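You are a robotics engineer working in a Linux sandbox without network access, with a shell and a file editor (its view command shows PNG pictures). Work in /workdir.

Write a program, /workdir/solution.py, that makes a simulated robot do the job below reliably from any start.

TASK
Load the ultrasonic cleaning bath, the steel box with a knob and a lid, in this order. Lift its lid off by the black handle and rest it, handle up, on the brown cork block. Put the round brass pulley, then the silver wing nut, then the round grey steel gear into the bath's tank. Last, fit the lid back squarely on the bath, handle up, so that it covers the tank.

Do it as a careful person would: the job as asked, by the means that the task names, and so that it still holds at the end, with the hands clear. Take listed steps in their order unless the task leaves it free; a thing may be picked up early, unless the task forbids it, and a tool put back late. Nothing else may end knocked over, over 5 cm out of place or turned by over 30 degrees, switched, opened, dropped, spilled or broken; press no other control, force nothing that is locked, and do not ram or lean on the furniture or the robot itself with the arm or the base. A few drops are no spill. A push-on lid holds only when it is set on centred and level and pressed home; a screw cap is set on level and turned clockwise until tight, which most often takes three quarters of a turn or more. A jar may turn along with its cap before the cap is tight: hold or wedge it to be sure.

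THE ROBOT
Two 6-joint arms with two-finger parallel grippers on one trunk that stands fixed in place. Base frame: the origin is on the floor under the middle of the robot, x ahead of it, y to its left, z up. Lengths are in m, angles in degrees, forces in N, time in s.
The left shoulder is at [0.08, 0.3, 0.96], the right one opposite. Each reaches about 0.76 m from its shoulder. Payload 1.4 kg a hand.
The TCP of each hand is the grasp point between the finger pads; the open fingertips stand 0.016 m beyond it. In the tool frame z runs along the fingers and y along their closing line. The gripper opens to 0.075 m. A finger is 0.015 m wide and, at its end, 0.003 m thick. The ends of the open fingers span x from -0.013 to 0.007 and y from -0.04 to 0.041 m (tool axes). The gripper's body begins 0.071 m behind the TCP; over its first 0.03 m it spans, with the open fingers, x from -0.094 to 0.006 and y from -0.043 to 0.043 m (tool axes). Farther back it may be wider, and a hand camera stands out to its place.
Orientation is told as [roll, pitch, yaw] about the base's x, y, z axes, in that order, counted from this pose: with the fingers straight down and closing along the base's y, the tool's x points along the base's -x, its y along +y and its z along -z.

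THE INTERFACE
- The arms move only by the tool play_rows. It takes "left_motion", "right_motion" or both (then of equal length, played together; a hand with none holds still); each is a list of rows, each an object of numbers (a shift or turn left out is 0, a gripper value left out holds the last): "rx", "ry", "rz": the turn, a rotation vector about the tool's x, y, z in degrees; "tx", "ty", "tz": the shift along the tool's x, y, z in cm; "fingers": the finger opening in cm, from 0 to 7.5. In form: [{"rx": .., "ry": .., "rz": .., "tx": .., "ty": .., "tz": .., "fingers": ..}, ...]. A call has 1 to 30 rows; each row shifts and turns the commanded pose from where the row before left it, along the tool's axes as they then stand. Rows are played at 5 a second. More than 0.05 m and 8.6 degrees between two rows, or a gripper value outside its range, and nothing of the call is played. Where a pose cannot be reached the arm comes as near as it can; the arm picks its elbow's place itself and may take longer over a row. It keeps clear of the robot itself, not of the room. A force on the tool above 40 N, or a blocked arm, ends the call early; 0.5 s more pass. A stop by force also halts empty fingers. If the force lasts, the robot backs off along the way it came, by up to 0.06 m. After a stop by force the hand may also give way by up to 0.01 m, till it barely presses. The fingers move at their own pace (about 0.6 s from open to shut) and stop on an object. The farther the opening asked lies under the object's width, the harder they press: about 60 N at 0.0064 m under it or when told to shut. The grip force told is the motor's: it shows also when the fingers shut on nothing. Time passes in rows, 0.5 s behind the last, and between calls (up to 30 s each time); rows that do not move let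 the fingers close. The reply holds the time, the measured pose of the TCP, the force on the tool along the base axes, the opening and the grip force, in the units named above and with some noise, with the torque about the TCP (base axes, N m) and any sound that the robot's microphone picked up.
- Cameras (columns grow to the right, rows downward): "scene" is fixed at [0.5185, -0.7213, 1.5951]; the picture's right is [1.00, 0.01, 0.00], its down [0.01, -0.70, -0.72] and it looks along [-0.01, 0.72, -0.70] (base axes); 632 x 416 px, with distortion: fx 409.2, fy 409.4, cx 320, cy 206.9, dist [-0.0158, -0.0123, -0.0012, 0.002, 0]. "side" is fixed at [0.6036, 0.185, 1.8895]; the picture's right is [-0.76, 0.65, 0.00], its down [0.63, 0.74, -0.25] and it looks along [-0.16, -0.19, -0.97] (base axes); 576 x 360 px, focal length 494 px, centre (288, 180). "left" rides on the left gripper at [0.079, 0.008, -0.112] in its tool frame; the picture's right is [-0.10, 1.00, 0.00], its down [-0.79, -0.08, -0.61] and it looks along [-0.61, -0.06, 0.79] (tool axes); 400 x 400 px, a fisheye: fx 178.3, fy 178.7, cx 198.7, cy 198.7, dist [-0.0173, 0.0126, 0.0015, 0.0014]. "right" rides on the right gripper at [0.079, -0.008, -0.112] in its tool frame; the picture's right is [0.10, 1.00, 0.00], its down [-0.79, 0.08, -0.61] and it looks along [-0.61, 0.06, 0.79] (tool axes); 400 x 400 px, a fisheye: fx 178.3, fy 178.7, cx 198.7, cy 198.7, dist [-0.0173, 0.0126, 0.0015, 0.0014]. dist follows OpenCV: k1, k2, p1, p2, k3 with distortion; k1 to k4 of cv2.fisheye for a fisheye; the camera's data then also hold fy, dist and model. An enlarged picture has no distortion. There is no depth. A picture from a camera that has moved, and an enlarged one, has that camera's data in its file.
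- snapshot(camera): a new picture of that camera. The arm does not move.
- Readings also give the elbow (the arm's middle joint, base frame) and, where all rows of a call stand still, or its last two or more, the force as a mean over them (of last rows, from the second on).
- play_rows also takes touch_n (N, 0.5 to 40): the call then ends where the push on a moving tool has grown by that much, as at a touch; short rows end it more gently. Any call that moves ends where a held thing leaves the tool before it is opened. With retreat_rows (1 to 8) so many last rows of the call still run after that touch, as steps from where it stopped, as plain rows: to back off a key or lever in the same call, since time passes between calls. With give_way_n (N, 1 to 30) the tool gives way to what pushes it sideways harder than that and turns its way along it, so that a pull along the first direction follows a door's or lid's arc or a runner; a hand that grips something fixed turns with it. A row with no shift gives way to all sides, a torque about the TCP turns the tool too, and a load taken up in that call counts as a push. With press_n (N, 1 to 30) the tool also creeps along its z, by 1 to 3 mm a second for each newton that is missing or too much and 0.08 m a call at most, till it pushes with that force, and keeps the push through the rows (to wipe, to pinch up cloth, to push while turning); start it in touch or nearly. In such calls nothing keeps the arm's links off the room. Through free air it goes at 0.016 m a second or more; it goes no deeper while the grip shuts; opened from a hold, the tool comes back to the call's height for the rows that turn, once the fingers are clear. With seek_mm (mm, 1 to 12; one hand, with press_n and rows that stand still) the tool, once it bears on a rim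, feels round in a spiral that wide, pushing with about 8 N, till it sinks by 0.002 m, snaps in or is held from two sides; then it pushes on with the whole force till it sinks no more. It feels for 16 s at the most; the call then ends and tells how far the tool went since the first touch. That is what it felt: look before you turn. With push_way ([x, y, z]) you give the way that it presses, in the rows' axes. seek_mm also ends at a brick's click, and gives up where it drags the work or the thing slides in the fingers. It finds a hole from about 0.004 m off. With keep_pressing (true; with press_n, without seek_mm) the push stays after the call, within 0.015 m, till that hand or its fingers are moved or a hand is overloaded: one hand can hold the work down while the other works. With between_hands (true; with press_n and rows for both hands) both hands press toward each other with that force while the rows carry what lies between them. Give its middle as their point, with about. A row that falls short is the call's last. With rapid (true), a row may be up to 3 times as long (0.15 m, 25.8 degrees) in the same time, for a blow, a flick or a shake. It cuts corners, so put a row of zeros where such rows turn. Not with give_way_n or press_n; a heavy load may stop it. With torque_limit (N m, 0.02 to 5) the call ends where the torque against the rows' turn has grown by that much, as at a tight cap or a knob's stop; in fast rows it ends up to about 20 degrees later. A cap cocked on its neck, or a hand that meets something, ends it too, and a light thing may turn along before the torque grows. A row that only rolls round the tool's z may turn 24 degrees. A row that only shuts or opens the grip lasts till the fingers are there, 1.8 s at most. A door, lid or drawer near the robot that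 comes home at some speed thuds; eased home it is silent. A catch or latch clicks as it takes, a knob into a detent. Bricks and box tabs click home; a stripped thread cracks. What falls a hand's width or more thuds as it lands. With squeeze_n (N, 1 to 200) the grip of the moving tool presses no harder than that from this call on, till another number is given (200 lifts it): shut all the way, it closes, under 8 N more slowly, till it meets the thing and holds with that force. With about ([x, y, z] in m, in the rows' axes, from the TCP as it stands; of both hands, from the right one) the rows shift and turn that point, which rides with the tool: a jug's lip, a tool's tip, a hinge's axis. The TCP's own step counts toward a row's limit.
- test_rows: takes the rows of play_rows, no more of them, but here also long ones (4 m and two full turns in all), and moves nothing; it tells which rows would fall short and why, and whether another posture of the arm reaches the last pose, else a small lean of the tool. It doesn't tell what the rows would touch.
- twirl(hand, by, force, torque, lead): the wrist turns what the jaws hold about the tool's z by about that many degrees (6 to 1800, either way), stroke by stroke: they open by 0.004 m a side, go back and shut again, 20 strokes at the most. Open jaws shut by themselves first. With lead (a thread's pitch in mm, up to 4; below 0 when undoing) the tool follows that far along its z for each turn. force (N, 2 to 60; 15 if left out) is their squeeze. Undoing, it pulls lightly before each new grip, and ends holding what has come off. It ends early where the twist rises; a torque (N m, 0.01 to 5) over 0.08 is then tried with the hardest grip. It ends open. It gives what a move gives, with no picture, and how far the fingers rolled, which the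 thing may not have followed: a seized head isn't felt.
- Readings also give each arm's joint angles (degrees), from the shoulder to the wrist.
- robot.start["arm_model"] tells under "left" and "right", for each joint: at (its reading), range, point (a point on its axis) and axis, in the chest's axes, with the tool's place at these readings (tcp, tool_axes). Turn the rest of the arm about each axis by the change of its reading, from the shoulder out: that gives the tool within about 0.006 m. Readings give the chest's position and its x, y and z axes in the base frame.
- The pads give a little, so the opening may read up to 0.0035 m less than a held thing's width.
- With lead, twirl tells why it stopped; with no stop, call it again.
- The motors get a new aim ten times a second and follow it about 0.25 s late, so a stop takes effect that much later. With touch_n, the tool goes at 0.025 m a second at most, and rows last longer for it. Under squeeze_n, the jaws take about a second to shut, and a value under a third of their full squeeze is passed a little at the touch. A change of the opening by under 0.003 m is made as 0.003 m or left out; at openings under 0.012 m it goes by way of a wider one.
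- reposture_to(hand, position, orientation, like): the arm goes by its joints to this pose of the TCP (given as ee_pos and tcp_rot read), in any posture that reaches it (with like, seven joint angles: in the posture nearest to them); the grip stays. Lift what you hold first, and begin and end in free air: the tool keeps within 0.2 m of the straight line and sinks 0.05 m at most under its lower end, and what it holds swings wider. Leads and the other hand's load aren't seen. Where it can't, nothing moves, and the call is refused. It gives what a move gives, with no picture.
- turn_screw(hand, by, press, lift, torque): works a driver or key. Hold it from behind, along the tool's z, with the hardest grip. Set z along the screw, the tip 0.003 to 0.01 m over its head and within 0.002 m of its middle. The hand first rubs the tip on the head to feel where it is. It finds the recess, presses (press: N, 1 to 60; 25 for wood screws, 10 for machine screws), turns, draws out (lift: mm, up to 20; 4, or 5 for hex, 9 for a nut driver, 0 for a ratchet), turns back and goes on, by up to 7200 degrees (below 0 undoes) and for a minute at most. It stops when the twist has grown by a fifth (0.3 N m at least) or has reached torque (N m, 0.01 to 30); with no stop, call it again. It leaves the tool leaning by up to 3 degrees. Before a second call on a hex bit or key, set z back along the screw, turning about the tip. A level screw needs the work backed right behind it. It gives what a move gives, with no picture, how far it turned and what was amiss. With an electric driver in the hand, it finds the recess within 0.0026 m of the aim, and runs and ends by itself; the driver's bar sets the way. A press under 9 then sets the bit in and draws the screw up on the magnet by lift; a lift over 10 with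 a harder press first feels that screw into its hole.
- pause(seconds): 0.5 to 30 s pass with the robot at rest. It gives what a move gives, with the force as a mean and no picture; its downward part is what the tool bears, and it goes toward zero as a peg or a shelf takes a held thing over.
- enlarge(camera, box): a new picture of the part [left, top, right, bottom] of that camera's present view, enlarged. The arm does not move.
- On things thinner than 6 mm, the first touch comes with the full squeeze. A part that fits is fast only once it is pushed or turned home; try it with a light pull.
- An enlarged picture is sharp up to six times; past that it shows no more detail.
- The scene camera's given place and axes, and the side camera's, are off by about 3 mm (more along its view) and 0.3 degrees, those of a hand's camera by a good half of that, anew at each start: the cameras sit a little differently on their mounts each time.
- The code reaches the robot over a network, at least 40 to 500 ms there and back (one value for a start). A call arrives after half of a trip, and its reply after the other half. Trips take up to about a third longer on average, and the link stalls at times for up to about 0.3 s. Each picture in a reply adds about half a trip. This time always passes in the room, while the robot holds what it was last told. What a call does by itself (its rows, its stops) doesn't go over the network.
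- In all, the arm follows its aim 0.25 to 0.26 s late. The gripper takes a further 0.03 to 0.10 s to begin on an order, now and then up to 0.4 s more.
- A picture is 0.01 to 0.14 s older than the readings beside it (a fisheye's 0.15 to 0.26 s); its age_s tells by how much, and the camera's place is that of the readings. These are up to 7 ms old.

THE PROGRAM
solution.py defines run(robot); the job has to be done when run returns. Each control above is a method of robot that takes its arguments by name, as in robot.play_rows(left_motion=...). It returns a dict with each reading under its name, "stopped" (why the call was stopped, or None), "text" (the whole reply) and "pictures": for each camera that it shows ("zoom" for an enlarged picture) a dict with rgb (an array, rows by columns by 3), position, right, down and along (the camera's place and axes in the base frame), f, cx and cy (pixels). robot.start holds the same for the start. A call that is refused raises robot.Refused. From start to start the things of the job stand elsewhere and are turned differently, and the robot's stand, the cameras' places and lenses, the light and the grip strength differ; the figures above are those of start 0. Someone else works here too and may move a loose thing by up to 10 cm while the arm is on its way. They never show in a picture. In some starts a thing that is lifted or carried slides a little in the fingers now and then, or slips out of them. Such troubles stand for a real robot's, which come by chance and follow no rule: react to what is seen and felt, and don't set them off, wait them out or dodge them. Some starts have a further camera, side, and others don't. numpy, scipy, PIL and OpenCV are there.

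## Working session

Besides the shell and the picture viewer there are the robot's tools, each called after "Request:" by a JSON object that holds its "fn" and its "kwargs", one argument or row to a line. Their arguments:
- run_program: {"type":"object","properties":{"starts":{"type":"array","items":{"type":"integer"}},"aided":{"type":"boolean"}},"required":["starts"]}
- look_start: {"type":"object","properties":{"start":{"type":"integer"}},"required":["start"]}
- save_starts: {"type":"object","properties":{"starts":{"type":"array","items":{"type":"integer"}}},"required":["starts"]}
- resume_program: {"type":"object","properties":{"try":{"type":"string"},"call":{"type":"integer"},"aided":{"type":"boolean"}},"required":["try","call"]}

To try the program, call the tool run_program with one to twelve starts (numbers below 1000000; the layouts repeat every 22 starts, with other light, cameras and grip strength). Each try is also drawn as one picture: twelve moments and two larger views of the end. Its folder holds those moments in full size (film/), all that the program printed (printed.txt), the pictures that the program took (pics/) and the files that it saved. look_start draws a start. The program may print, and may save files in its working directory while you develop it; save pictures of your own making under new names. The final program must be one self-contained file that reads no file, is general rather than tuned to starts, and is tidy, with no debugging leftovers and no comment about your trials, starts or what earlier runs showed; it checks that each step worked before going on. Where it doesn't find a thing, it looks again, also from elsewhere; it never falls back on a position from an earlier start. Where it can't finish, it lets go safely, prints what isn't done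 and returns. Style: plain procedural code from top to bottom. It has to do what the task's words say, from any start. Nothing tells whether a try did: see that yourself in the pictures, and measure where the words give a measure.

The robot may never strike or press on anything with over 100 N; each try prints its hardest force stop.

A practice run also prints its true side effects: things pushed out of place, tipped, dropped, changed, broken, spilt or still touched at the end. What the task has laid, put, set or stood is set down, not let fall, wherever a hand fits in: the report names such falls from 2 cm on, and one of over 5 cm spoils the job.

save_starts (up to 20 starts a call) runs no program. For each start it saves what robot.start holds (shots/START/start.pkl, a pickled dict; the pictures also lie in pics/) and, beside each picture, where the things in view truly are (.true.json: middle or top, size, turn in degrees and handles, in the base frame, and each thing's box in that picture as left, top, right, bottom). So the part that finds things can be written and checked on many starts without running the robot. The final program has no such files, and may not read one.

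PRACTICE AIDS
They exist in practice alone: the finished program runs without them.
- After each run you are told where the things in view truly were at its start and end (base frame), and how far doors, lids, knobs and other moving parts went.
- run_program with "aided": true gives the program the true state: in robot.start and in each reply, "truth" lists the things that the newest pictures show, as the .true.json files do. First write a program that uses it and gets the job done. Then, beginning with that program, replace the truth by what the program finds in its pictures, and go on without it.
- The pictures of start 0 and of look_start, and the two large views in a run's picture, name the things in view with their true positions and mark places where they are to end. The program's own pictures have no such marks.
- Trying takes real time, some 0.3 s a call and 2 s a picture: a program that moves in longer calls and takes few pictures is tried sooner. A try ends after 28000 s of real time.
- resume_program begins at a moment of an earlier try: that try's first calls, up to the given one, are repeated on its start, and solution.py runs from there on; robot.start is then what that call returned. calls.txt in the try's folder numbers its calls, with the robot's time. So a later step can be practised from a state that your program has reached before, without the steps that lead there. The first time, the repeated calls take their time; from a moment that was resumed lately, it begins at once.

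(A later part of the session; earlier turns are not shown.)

```bash
cd /workdir; mkdir -p dev; cat > dev/common.py <<'E'
import json,pickle,glob,os,numpy as np,cv2
def truth(s):
    T={}
    for f in sorted(glob.glob(f'/workdir/shots/{s}/pics/*.true.json')):
        for t in json.load(open(f))['things']:
            T.setdefault(t['name'],t)
    return T
def start(s): return pickle.load(open(f'/workdir/shots/{s}/start.pkl','rb'))
E
python3 - <<'E'
import sys; sys.path.insert(0,'dev')
from common import *
for s in range(0,44):
    T=truth(s); d=start(s)
    print('==',s,list(d['pictures']), 'scene',d['pictures']['scene']['position'],d['pictures']['scene']['rgb'].shape,d['pictures']['scene']['f'],'L',d['left_ee_pos'],'chest',d['chest position'])
    if s<22 or s in (22,23):
      for n in ['ultrasonic bath','bath lid','sanding block','brass pulley','wing nut','steel gear']:
        t=T.get(n)
        print('   ',n,t and (t['centre'],t['size'],t['yaw'],t['foot_top_z'],t.get('handles')))
E
```

```text
== 0 ['scene', 'right', 'left', 'side'] scene [ 0.5185 -0.7213  1.5951] (416, 632, 3) 409.2 L [0.3971, 0.2998, 0.885] chest [-0.0001, 0.0002, 0.9599]
    ultrasonic bath ([0.602, 0.01, 0.87], [0.27, 0.176, 0.18], -90.0, [0.78, 0.96], None)
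    bath lid ([0.59, 0.01, 0.976], [0.262, 0.168, 0.031], -90.0, [0.96, 0.991], [[0.59, 0.01, 0.986]])
    sanding block ([0.541, 0.22, 0.795], [0.11, 0.062, 0.03], -99.0, [0.78, 0.81], None)
    brass pulley ([0.63, -0.264, 0.79], [0.033, 0.033, 0.021], 68.0, [0.78, 0.801], None)
    wing nut ([0.533, -0.197, 0.79], [0.038, 0.012, 0.019], -122.0, [0.78, 0.799], None)
    steel gear ([0.606, -0.343, 0.789], [0.038, 0.038, 0.018], -12.0, [0.78, 0.798], None)
== 1 ['scene', 'right', 'left', 'side'] scene [ 1.0012 -0.5885  2.0005] (416, 632, 3) 549.7 L [0.397, 0.3029, 0.8847] chest [0.0001, -0.0001, 0.9599]
    ultrasonic bath ([0.552, 0.01, 0.87], [0.27, 0.176, 0.18], -90.0, [0.78, 0.96], None)
    bath lid ([0.54, 0.01, 0.976], [0.262, 0.168, 0.031], -90.0, [0.96, 0.991], [[0.54, 0.01, 0.986]])
    sanding block ([0.508, 0.255, 0.795], [0.11, 0.062, 0.03], 136.0, [0.78, 0.81], None)
    brass pulley ([0.551, -0.342, 0.79], [0.033, 0.033, 0.021], -29.0, [0.78, 0.801], None)
    wing nut ([0.54, -0.291, 0.79], [0.038, 0.012, 0.019], -143.0, [0.78, 0.799], None)
    steel gear ([0.617, -0.321, 0.789], [0.038, 0.038, 0.018], 79.0, [0.78, 0.798], None)
== 2 ['scene', 'right', 'left', 'side'] scene [ 0.9503 -0.3718  1.7046] (416, 632, 3) 417.1 L [0.3964, 0.298, 0.8868] chest [0.0, -0.0, 0.96]
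    ultrasonic bath ([0.535, -0.033, 0.87], [0.27, 0.176, 0.18], -104.0, [0.78, 0.96], None)
    bath lid ([0.523, -0.03, 0.976], [0.262, 0.168, 0.031], -104.0, [0.96, 0.991], [[0.523, -0.03, 0.986]])
    sanding block ([0.47, 0.201, 0.795], [0.11, 0.062, 0.03], 27.0, [0.78, 0.81], None)
    brass pulley ([0.64, -0.331, 0.79], [0.033, 0.033, 0.021], 153.0, [0.78, 0.801], None)
    wing nut ([0.499, -0.375, 0.79], [0.038, 0.012, 0.019], -168.0, [0.78, 0.799], None)
    steel gear ([0.471, -0.218, 0.789], [0.038, 0.038, 0.018], -95.0, [0.78, 0.798], None)
== 3 ['scene', 'right', 'left', 'side'] scene [ 0.9589 -0.3457  1.7093] (416, 632, 3) 457.3 L [0.3982, 0.3029, 0.8848] chest [0.0, -0.0001, 0.9599]
    ultrasonic bath ([0.552, -0.04, 0.87], [0.27, 0.176, 0.18], -90.0, [0.78, 0.96], None)
    bath lid ([0.54, -0.04, 0.976], [0.262, 0.168, 0.031], -90.0, [0.96, 0.991], [[0.54, -0.04, 0.986]])
    sanding block ([0.495, 0.188, 0.795], [0.11, 0.062, 0.03], -79.0, [0.78, 0.81], None)
    brass pulley ([0.552, -0.378, 0.79], [0.033, 0.033, 0.021], 32.0, [0.78, 0.801], None)
    wing nut ([0.493, -0.28, 0.79], [0.038, 0.012, 0.019], -11.0, [0.78, 0.799], None)
    steel gear ([0.484, -0.378, 0.789], [0.038, 0.038, 0.018], 103.0, [0.78, 0.798], None)
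== 4 ['scene', 'right', 'left', 'side'] scene [0.9628 0.2063 1.7233] (416, 632, 3) 530.8 L [0.3968, 0.3002, 0.8854] chest [0.0001, -0.0001, 0.9599]
    ultrasonic bath ([0.552, -0.04, 0.87], [0.27, 0.176, 0.18], -90.0, [0.78, 0.96], None)
    bath lid ([0.54, -0.04, 0.976], [0.262, 0.168, 0.031], -90.0, [0.96, 0.991], [[0.54, -0.04, 0.986]])
    sanding block ([0.512, 0.255, 0.795], [0.11, 0.062, 0.03], 11.0, [0.78, 0.81], None)
    brass pulley ([0.62, -0.31, 0.79], [0.033, 0.033, 0.021], 105.0, [0.78, 0.801], None)
    wing nut ([0.503, -0.311, 0.79], [0.038, 0.012, 0.019], -87.0, [0.78, 0.799], None)
    steel gear ([0.563, -0.33, 0.789], [0.038, 0.038, 0.018], -88.0, [0.78, 0.798], None)
== 5 ['scene', 'right', 'left', 'side'] scene [ 0.9783 -0.3483  1.7423] (416, 632, 3) 401.5 L [0.3959, 0.3012, 0.8863] chest [-0.0, 0.0, 0.9601]
    ultrasonic bath ([0.512, 0.08, 0.87], [0.27, 0.176, 0.18], 177.0, [0.78, 0.96], None)
    bath lid ([0.513, 0.092, 0.976], [0.262, 0.168, 0.031], 177.0, [0.96, 0.991], [[0.513, 0.092, 0.986]])
    sanding block ([0.463, 0.355, 0.795], [0.11, 0.062, 0.03], -116.0, [0.78, 0.81], None)
    brass pulley ([0.634, -0.351, 0.79], [0.033, 0.033, 0.021], 116.0, [0.78, 0.801], None)
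    wing nut ([0.47, -0.168, 0.79], [0.038, 0.012, 0.019], 141.0, [0.78, 0.799], None)
    steel gear ([0.527, -0.247, 0.789], [0.038, 0.038, 0.018], -94.0, [0.78, 0.798], None)
== 6 ['scene', 'right', 'left', 'side'] scene [ 0.4154 -0.8653  1.8617] (416, 632, 3) 549.7 L [0.3978, 0.2995, 0.886] chest [0.0001, 0.0002, 0.96]
    ultrasonic bath ([0.602, 0.21, 0.87], [0.27, 0.176, 0.18], -90.0, [0.78, 0.96], None)
    bath lid ([0.59, 0.21, 0.976], [0.262, 0.168, 0.031], -90.0, [0.96, 0.991], [[0.59, 0.21, 0.986]])
    sanding block ([0.568, 0.536, 0.795], [0.11, 0.062, 0.03], -159.0, [0.78, 0.81], None)
    brass pulley ([0.626, -0.115, 0.79], [0.033, 0.033, 0.021], -138.0, [0.78, 0.801], None)
    wing nut ([0.474, 0.139, 0.79], [0.038, 0.012, 0.019], 150.0, [0.78, 0.799], None)
    steel gear ([0.631, 0.019, 0.789], [0.038, 0.038, 0.018], 154.0, [0.78, 0.798], None)
== 7 ['scene', 'right', 'left', 'side'] scene [ 0.8646 -0.0427  1.7605] (416, 632, 3) 459.1 L [0.2354, 0.4603, 1.0336] chest [-0.0001, 0.0001, 0.9601]
    ultrasonic bath ([0.402, 0.21, 0.87], [0.27, 0.176, 0.18], -90.0, [0.78, 0.96], None)
    bath lid ([0.39, 0.21, 0.976], [0.262, 0.168, 0.031], -90.0, [0.96, 0.991], [[0.39, 0.21, 0.986]])
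    sanding block ([0.372, 0.49, 0.795], [0.11, 0.062, 0.03], 132.0, [0.78, 0.81], None)
    brass pulley ([0.483, -0.201, 0.79], [0.033, 0.033, 0.021], -40.0, [0.78, 0.801], None)
    wing nut ([0.319, 0.05, 0.79], [0.038, 0.012, 0.019], 159.0, [0.78, 0.799], None)
    steel gear ([0.479, -0.082, 0.789], [0.038, 0.038, 0.018], 79.0, [0.78, 0.798], None)
== 8 ['scene', 'right', 'left', 'side'] scene [ 0.2821 -0.2092  1.893 ] (416, 632, 3) 549.7 L [0.2366, 0.4632, 1.0348] chest [-0.0001, 0.0001, 0.9601]
    ultrasonic bath ([0.402, 0.21, 0.87], [0.27, 0.176, 0.18], -90.0, [0.78, 0.96], None)
    bath lid ([0.39, 0.21, 0.976], [0.262, 0.168, 0.031], -90.0, [0.96, 0.991], [[0.39, 0.21, 0.986]])
    sanding block ([0.306, 0.438, 0.795], [0.11, 0.062, 0.03], 15.0, [0.78, 0.81], None)
    brass pulley ([0.487, -0.007, 0.79], [0.033, 0.033, 0.021], -33.0, [0.78, 0.801], None)
    wing nut ([0.271, 0.017, 0.79], [0.038, 0.012, 0.019], -103.0, [0.78, 0.799], None)
    steel gear ([0.383, 0.023, 0.789], [0.038, 0.038, 0.018], -114.0, [0.78, 0.798], None)
== 9 ['scene', 'right', 'left', 'side'] scene [ 1.059  -0.5171  1.5576] (416, 632, 3) 467.3 L [0.3973, 0.3008, 0.8858] chest [-0.0, 0.0001, 0.9599]
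    ultrasonic bath ([0.607, -0.08, 0.87], [0.27, 0.176, 0.18], -94.0, [0.78, 0.96], None)
    bath lid ([0.595, -0.079, 0.976], [0.262, 0.168, 0.031], -94.0, [0.96, 0.991], [[0.595, -0.079, 0.986]])
    sanding block ([0.525, 0.236, 0.795], [0.11, 0.062, 0.03], 151.0, [0.78, 0.81], None)
    brass pulley ([0.565, -0.373, 0.79], [0.033, 0.033, 0.021], 87.0, [0.78, 0.801], None)
    wing nut ([0.506, -0.422, 0.79], [0.038, 0.012, 0.019], 34.0, [0.78, 0.799], None)
    steel gear ([0.502, -0.349, 0.789], [0.038, 0.038, 0.018], -21.0, [0.78, 0.798], None)
== 10 ['scene', 'right', 'left', 'side'] scene [ 1.     -0.6206  1.5744] (416, 632, 3) 409.5 L [0.3974, 0.3015, 0.8855] chest [0.0001, -0.0, 0.9599]
    ultrasonic bath ([0.53, -0.143, 0.87], [0.27, 0.176, 0.18], -90.0, [0.78, 0.96], None)
    bath lid ([0.518, -0.143, 0.976], [0.262, 0.168, 0.031], -90.0, [0.96, 0.991], [[0.518, -0.143, 0.986]])
    sanding block ([0.477, 0.118, 0.795], [0.11, 0.062, 0.03], 99.0, [0.78, 0.81], None)
    brass pulley ([0.578, -0.484, 0.79], [0.033, 0.033, 0.021], 177.0, [0.78, 0.801], None)
    wing nut ([0.421, -0.32, 0.79], [0.038, 0.012, 0.019], 129.0, [0.78, 0.799], None)
    steel gear ([0.507, -0.39, 0.789], [0.038, 0.038, 0.018], -70.0, [0.78, 0.798], None)
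== 11 ['scene', 'right', 'left', 'side'] scene [ 0.2057 -0.4952  1.7075] (416, 632, 3) 391.7 L [0.3072, 0.3032, 0.8847] chest [-0.0, 0.0001, 0.96]
    ultrasonic bath ([0.502, 0.21, 0.87], [0.27, 0.176, 0.18], -90.0, [0.78, 0.96], None)
    bath lid ([0.49, 0.21, 0.976], [0.262, 0.168, 0.031], -90.0, [0.96, 0.991], [[0.49, 0.21, 0.986]])
    sanding block ([0.386, 0.413, 0.795], [0.11, 0.062, 0.03], 91.0, [0.78, 0.81], None)
    brass pulley ([0.488, -0.1, 0.79], [0.033, 0.033, 0.021], 157.0, [0.78, 0.801], None)
    wing nut ([0.38, 0.101, 0.79], [0.038, 0.012, 0.019], -33.0, [0.78, 0.799], None)
    steel gear ([0.453, 0.028, 0.789], [0.038, 0.038, 0.018], -119.0, [0.78, 0.798], None)
== 12 ['scene', 'right', 'left', 'side'] scene [1.0078 0.2144 1.6504] (416, 632, 3) 549.7 L [0.3965, 0.3009, 0.8878] chest [-0.0002, -0.0001, 0.9601]
    ultrasonic bath ([0.552, 0.01, 0.87], [0.27, 0.176, 0.18], -90.0, [0.78, 0.96], None)
    bath lid ([0.54, 0.01, 0.976], [0.262, 0.168, 0.031], -90.0, [0.96, 0.991], [[0.54, 0.01, 0.986]])
    sanding block ([0.473, 0.219, 0.795], [0.11, 0.062, 0.03], -39.0, [0.78, 0.81], None)
    brass pulley ([0.583, -0.264, 0.79], [0.033, 0.033, 0.021], 66.0, [0.78, 0.801], None)
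    wing nut ([0.441, -0.308, 0.79], [0.038, 0.012, 0.019], -9.0, [0.78, 0.799], None)
    steel gear ([0.534, -0.335, 0.789], [0.038, 0.038, 0.018], -158.0, [0.78, 0.798], None)
== 13 ['scene', 'right', 'left', 'side'] scene [-0.0575  0.6847  1.9709] (416, 632, 3) 549.7 L [0.3963, 0.299, 0.886] chest [0.0, 0.0001, 0.96]
    ultrasonic bath ([0.602, 0.01, 0.87], [0.27, 0.176, 0.18], -90.0, [0.78, 0.96], None)
    bath lid ([0.59, 0.01, 0.976], [0.262, 0.168, 0.031], -90.0, [0.96, 0.991], [[0.59, 0.01, 0.986]])
    sanding block ([0.569, 0.275, 0.795], [0.11, 0.062, 0.03], 155.0, [0.78, 0.81], None)
    brass pulley ([0.7, -0.286, 0.79], [0.033, 0.033, 0.021], 17.0, [0.78, 0.801], None)
    wing nut ([0.476, -0.247, 0.79], [0.038, 0.012, 0.019], -72.0, [0.78, 0.799], None)
    steel gear ([0.536, -0.275, 0.789], [0.038, 0.038, 0.018], 178.0, [0.78, 0.798], None)
== 14 ['scene', 'right', 'left', 'side'] scene [ 1.1061 -0.606   1.9066] (416, 632, 3) 549.7 L [0.3966, 0.2993, 0.8857] chest [0.0, -0.0, 0.9599]
    ultrasonic bath ([0.602, 0.01, 0.87], [0.27, 0.176, 0.18], -90.0, [0.78, 0.96], None)
    bath lid ([0.59, 0.01, 0.976], [0.262, 0.168, 0.031], -90.0, [0.96, 0.991], [[0.59, 0.01, 0.986]])
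    sanding block ([0.509, 0.331, 0.795], [0.11, 0.062, 0.03], 47.0, [0.78, 0.81], None)
    brass pulley ([0.69, -0.24, 0.79], [0.033, 0.033, 0.021], 154.0, [0.78, 0.801], None)
    wing nut ([0.478, -0.253, 0.79], [0.038, 0.012, 0.019], 50.0, [0.78, 0.799], None)
    steel gear ([0.576, -0.299, 0.789], [0.038, 0.038, 0.018], -97.0, [0.78, 0.798], None)
== 15 ['scene', 'right', 'left', 'side'] scene [ 1.0095 -0.5778  1.5346] (416, 632, 3) 395.0 L [0.3941, 0.2998, 0.8885] chest [-0.0001, 0.0001, 0.96]
    ultrasonic bath ([0.552, -0.04, 0.87], [0.27, 0.176, 0.18], -90.0, [0.78, 0.96], None)
    bath lid ([0.54, -0.04, 0.976], [0.262, 0.168, 0.031], -90.0, [0.96, 0.991], [[0.54, -0.04, 0.986]])
    sanding block ([0.523, 0.247, 0.795], [0.11, 0.062, 0.03], -93.0, [0.78, 0.81], None)
    brass pulley ([0.64, -0.375, 0.79], [0.033, 0.033, 0.021], -101.0, [0.78, 0.801], None)
    wing nut ([0.424, -0.199, 0.79], [0.038, 0.012, 0.019], -96.0, [0.78, 0.799], None)
    steel gear ([0.459, -0.352, 0.789], [0.038, 0.038, 0.018], -177.0, [0.78, 0.798], None)
== 16 ['scene', 'right', 'left', 'side'] scene [ 0.8147 -0.7086  1.6958] (416, 632, 3) 380.9 L [0.3972, 0.2979, 0.886] chest [0.0001, 0.0001, 0.9601]
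    ultrasonic bath ([0.552, -0.09, 0.87], [0.27, 0.176, 0.18], -90.0, [0.78, 0.96], None)
    bath lid ([0.54, -0.09, 0.976], [0.262, 0.168, 0.031], -90.0, [0.96, 0.991], [[0.54, -0.09, 0.986]])
    sanding block ([0.457, 0.199, 0.795], [0.11, 0.062, 0.03], 16.0, [0.78, 0.81], None)
    brass pulley ([0.621, -0.494, 0.79], [0.033, 0.033, 0.021], -59.0, [0.78, 0.801], None)
    wing nut ([0.505, -0.285, 0.79], [0.038, 0.012, 0.019], -71.0, [0.78, 0.799], None)
    steel gear ([0.53, -0.442, 0.789], [0.038, 0.038, 0.018], -16.0, [0.78, 0.798], None)
== 17 ['scene', 'right', 'left', 'side'] scene [1.0213 0.4448 1.6779] (416, 632, 3) 527.2 L [0.3946, 0.2995, 0.8891] chest [0.0, 0.0001, 0.9601]
    ultrasonic bath ([0.602, 0.01, 0.87], [0.27, 0.176, 0.18], -90.0, [0.78, 0.96], None)
    bath lid ([0.59, 0.01, 0.976], [0.262, 0.168, 0.031], -90.0, [0.96, 0.991], [[0.59, 0.01, 0.986]])
    sanding block ([0.562, 0.303, 0.795], [0.11, 0.062, 0.03], -134.0, [0.78, 0.81], None)
    brass pulley ([0.693, -0.209, 0.79], [0.033, 0.033, 0.021], -165.0, [0.78, 0.801], None)
    wing nut ([0.548, -0.309, 0.79], [0.038, 0.012, 0.019], -52.0, [0.78, 0.799], None)
    steel gear ([0.696, -0.313, 0.789], [0.038, 0.038, 0.018], -15.0, [0.78, 0.798], None)
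== 18 ['scene', 'right', 'left', 'side'] scene [ 0.8333 -0.4686  1.6738] (416, 632, 3) 438.5 L [0.3983, 0.2999, 0.8856] chest [0.0002, -0.0001, 0.9601]
    ultrasonic bath ([0.552, -0.04, 0.87], [0.27, 0.176, 0.18], -90.0, [0.78, 0.96], None)
    bath lid ([0.54, -0.04, 0.976], [0.262, 0.168, 0.031], -90.0, [0.96, 0.991], [[0.54, -0.04, 0.986]])
    sanding block ([0.462, 0.263, 0.795], [0.11, 0.062, 0.03], 172.0, [0.78, 0.81], None)
    brass pulley ([0.505, -0.345, 0.79], [0.033, 0.033, 0.021], 58.0, [0.78, 0.801], None)
    wing nut ([0.422, -0.147, 0.79], [0.038, 0.012, 0.019], -158.0, [0.78, 0.799], None)
    steel gear ([0.516, -0.265, 0.789], [0.038, 0.038, 0.018], -1.0, [0.78, 0.798], None)
== 19 ['scene', 'right', 'left', 'side'] scene [ 0.7426 -0.6516  1.6671] (416, 632, 3) 402.0 L [0.3983, 0.2989, 0.8859] chest [-0.0002, -0.0002, 0.96]
    ultrasonic bath ([0.583, -0.017, 0.87], [0.27, 0.176, 0.18], -87.0, [0.78, 0.96], None)
    bath lid ([0.571, -0.018, 0.976], [0.262, 0.168, 0.031], -87.0, [0.96, 0.991], [[0.571, -0.018, 0.986]])
    sanding block ([0.511, 0.286, 0.795], [0.11, 0.062, 0.03], 11.0, [0.78, 0.81], None)
    brass pulley ([0.576, -0.337, 0.79], [0.033, 0.033, 0.021], -118.0, [0.78, 0.801], None)
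    wing nut ([0.479, -0.208, 0.79], [0.038, 0.012, 0.019], 44.0, [0.78, 0.799], None)
    steel gear ([0.574, -0.397, 0.789], [0.038, 0.038, 0.018], -75.0, [0.78, 0.798], None)
== 20 ['scene', 'right', 'left', 'side'] scene [ 1.0272 -0.4686  1.6291] (416, 632, 3) 431.9 L [0.3975, 0.2987, 0.8867] chest [-0.0, -0.0001, 0.96]
    ultrasonic bath ([0.552, -0.09, 0.87], [0.27, 0.176, 0.18], -90.0, [0.78, 0.96], None)
    bath lid ([0.54, -0.09, 0.976], [0.262, 0.168, 0.031], -90.0, [0.96, 0.991], [[0.54, -0.09, 0.986]])
    sanding block ([0.492, 0.238, 0.795], [0.11, 0.062, 0.03], -144.0, [0.78, 0.81], None)
    brass pulley ([0.573, -0.425, 0.79], [0.033, 0.033, 0.021], 95.0, [0.78, 0.801], None)
    wing nut ([0.524, -0.374, 0.79], [0.038, 0.012, 0.019], 7.0, [0.78, 0.799], None)
    steel gear ([0.424, -0.356, 0.789], [0.038, 0.038, 0.018], 170.0, [0.78, 0.798], None)
== 21 ['scene', 'right', 'left', 'side'] scene [-0.4147 -0.7194  2.3201] (416, 632, 3) 549.7 L [0.3964, 0.2998, 0.8847] chest [-0.0001, -0.0001, 0.96]
    ultrasonic bath ([0.552, -0.04, 0.87], [0.27, 0.176, 0.18], -90.0, [0.78, 0.96], None)
    bath lid ([0.54, -0.04, 0.976], [0.262, 0.168, 0.031], -90.0, [0.96, 0.991], [[0.54, -0.04, 0.986]])
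    sanding block ([0.464, 0.165, 0.795], [0.11, 0.062, 0.03], -91.0, [0.78, 0.81], None)
    brass pulley ([0.612, -0.366, 0.79], [0.033, 0.033, 0.021], 33.0, [0.78, 0.801], None)
    wing nut ([0.441, -0.383, 0.79], [0.038, 0.012, 0.019], 179.0, [0.78, 0.799], None)
    steel gear ([0.427, -0.285, 0.789], [0.038, 0.038, 0.018], -87.0, [0.78, 0.798], None)
== 22 ['scene', 'right', 'left', 'side'] scene [1.0802 0.1277 1.6763] (416, 632, 3) 549.7 L [0.3969, 0.299, 0.8853] chest [-0.0001, 0.0001, 0.96]
    ultrasonic bath ([0.602, 0.01, 0.87], [0.27, 0.176, 0.18], -90.0, [0.78, 0.96], None)
    bath lid ([0.59, 0.01, 0.976], [0.262, 0.168, 0.031], -90.0, [0.96, 0.991], [[0.59, 0.01, 0.986]])
    sanding block ([0.541, 0.22, 0.795], [0.11, 0.062, 0.03], -99.0, [0.78, 0.81], None)
    brass pulley ([0.63, -0.264, 0.79], [0.033, 0.033, 0.021], 68.0, [0.78, 0.801], None)
    wing nut ([0.533, -0.197, 0.79], [0.038, 0.012, 0.019], -122.0, [0.78, 0.799], None)
    steel gear ([0.606, -0.343, 0.789], [0.038, 0.038, 0.018], -12.0, [0.78, 0.798], None)
== 23 ['scene', 'right', 'left', 'side'] scene [ 0.9777 -0.0942  1.757 ] (416, 632, 3) 497.8 L [0.3969, 0.3006, 0.8857] chest [-0.0001, 0.0, 0.9601]
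    ultrasonic bath ([0.552, 0.01, 0.87], [0.27, 0.176, 0.18], -90.0, [0.78, 0.96], None)
    bath lid ([0.54, 0.01, 0.976], [0.262, 0.168, 0.031], -90.0, [0.96, 0.991], [[0.54, 0.01, 0.986]])
    sanding block ([0.508, 0.255, 0.795], [0.11, 0.062, 0.03], 136.0, [0.78, 0.81], None)
    brass pulley ([0.551, -0.342, 0.79], [0.033, 0.033, 0.021], -29.0, [0.78, 0.801], None)
    wing nut ([0.54, -0.291, 0.79], [0.038, 0.012, 0.019], -143.0, [0.78, 0.799], None)
    steel gear ([0.617, -0.321, 0.789], [0.038, 0.038, 0.018], 79.0, [0.78, 0.798], None)
== 24 ['scene', 'right', 'left', 'side'] scene [ 1.015  -0.2581  1.6991] (416, 632, 3) 442.3 L [0.3941, 0.2993, 0.8862] chest [-0.0, -0.0001, 0.9599]
== 25 ['scene', 'right', 'left', 'side'] scene [ 1.0322 -0.1061  1.7123] (416, 632, 3) 549.7 L [0.3982, 0.3031, 0.8848] chest [-0.0, -0.0001, 0.96]
== 26 ['scene', 'right', 'left', 'side'] scene [ 1.0299 -0.1649  1.6917] (416, 632, 3) 472.3 L [0.397, 0.2996, 0.8854] chest [0.0002, 0.0, 0.96]
== 27 ['scene', 'right', 'left', 'side'] scene [ 0.8325 -0.4099  1.8022] (416, 632, 3) 393.2 L [0.3959, 0.3024, 0.8862] chest [0.0001, -0.0, 0.9599]
== 28 ['scene', 'right', 'left', 'side'] scene [ 0.7451 -0.9407  2.3207] (416, 632, 3) 549.7 L [0.3976, 0.2996, 0.8862] chest [0.0002, -0.0, 0.9598]
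== 29 ['scene', 'right', 'left', 'side'] scene [ 0.8405 -0.3788  1.6061] (416, 632, 3) 411.5 L [0.2361, 0.4598, 1.0334] chest [-0.0001, -0.0, 0.9601]
== 30 ['scene', 'right', 'left', 'side'] scene [ 0.9045 -0.1165  1.6572] (416, 632, 3) 490.3 L [0.2369, 0.4627, 1.0345] chest [-0.0, 0.0, 0.9599]
== 31 ['scene', 'right', 'left', 'side'] scene [ 0.1824 -0.7688  2.022 ] (416, 632, 3) 549.7 L [0.3972, 0.3007, 0.8853] chest [-0.0001, -0.0001, 0.9601]
== 32 ['scene', 'right', 'left', 'side'] scene [ 0.989  -0.59    1.6144] (416, 632, 3) 412.3 L [0.3972, 0.3024, 0.8855] chest [-0.0001, -0.0001, 0.96]
== 33 ['scene', 'right', 'left', 'side'] scene [0.229  0.3254 1.8936] (416, 632, 3) 515.7 L [0.3073, 0.3005, 0.8849] chest [0.0001, 0.0002, 0.9601]
== 34 ['scene', 'right', 'left', 'side'] scene [0.86   0.3787 1.6865] (416, 632, 3) 549.7 L [0.3969, 0.3008, 0.8865] chest [-0.0002, 0.0, 0.96]
== 35 ['scene', 'right', 'left', 'side'] scene [-0.0069  0.7475  1.9505] (416, 632, 3) 549.7 L [0.3957, 0.3003, 0.8861] chest [-0.0001, -0.0, 0.96]
== 36 ['scene', 'right', 'left', 'side'] scene [0.9289 0.3047 1.7687] (416, 632, 3) 549.7 L [0.3966, 0.2991, 0.8857] chest [0.0, -0.0, 0.9599]
== 37 ['scene', 'right', 'left', 'side'] scene [ 1.0236 -0.5306  1.5651] (416, 632, 3) 397.1 L [0.3932, 0.2997, 0.8881] chest [0.0, 0.0001, 0.96]
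== 38 ['scene', 'right', 'left', 'side'] scene [ 0.9168 -0.7095  1.624 ] (416, 632, 3) 381.3 L [0.3977, 0.2995, 0.887] chest [-0.0001, -0.0002, 0.9599]
== 39 ['scene', 'right', 'left', 'side'] scene [1.0244 0.4248 1.6887] (416, 632, 3) 529.9 L [0.3961, 0.3001, 0.889] chest [0.0001, 0.0001, 0.9598]
== 40 ['scene', 'right', 'left', 'side'] scene [ 0.8463 -0.5853  1.5641] (416, 632, 3) 423.5 L [0.3997, 0.2998, 0.8865] chest [0.0, 0.0001, 0.96]
== 41 ['scene', 'right', 'left', 'side'] scene [ 1.0922 -0.404   1.5964] (416, 632, 3) 442.7 L [0.3982, 0.3029, 0.8849] chest [-0.0, 0.0, 0.96]
== 42 ['scene', 'right', 'left', 'side'] scene [ 0.8497 -0.7087  1.559 ] (416, 632, 3) 400.7 L [0.3977, 0.2981, 0.8865] chest [-0.0001, -0.0, 0.96]
== 43 ['scene', 'right', 'left', 'side'] scene [-0.3899 -0.5613  1.8715] (416, 632, 3) 549.7 L [0.3974, 0.2992, 0.8863] chest [-0.0002, 0.0, 0.9601]
```

```bash
cd /workdir; python3 - <<'E'
import sys; sys.path.insert(0,'dev')
from common import *
for s in range(60):
    d=start(s)
    if 'side' not in d['pictures']: print('noside',s)
for k,cam in (('a','scene'),('b','side')):
  for part in range(2):
    ims=[]
    for s in range(part*12,part*12+12):
        im=start(s)['pictures'][cam]['rgb'][:,:,::-1].copy()
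        im=cv2.resize(im,(632,416))
        cv2.putText(im,str(s),(5,25),0,0.9,(0,255,255),2)
        ims.append(im)
    M=np.vstack([np.hstack(ims[i*3:i*3+3]) for i in range(4)])
    cv2.imwrite(f'dev/m_{cam}{part}.jpg',M,[1,92])
E
```

```text
(no output)
```

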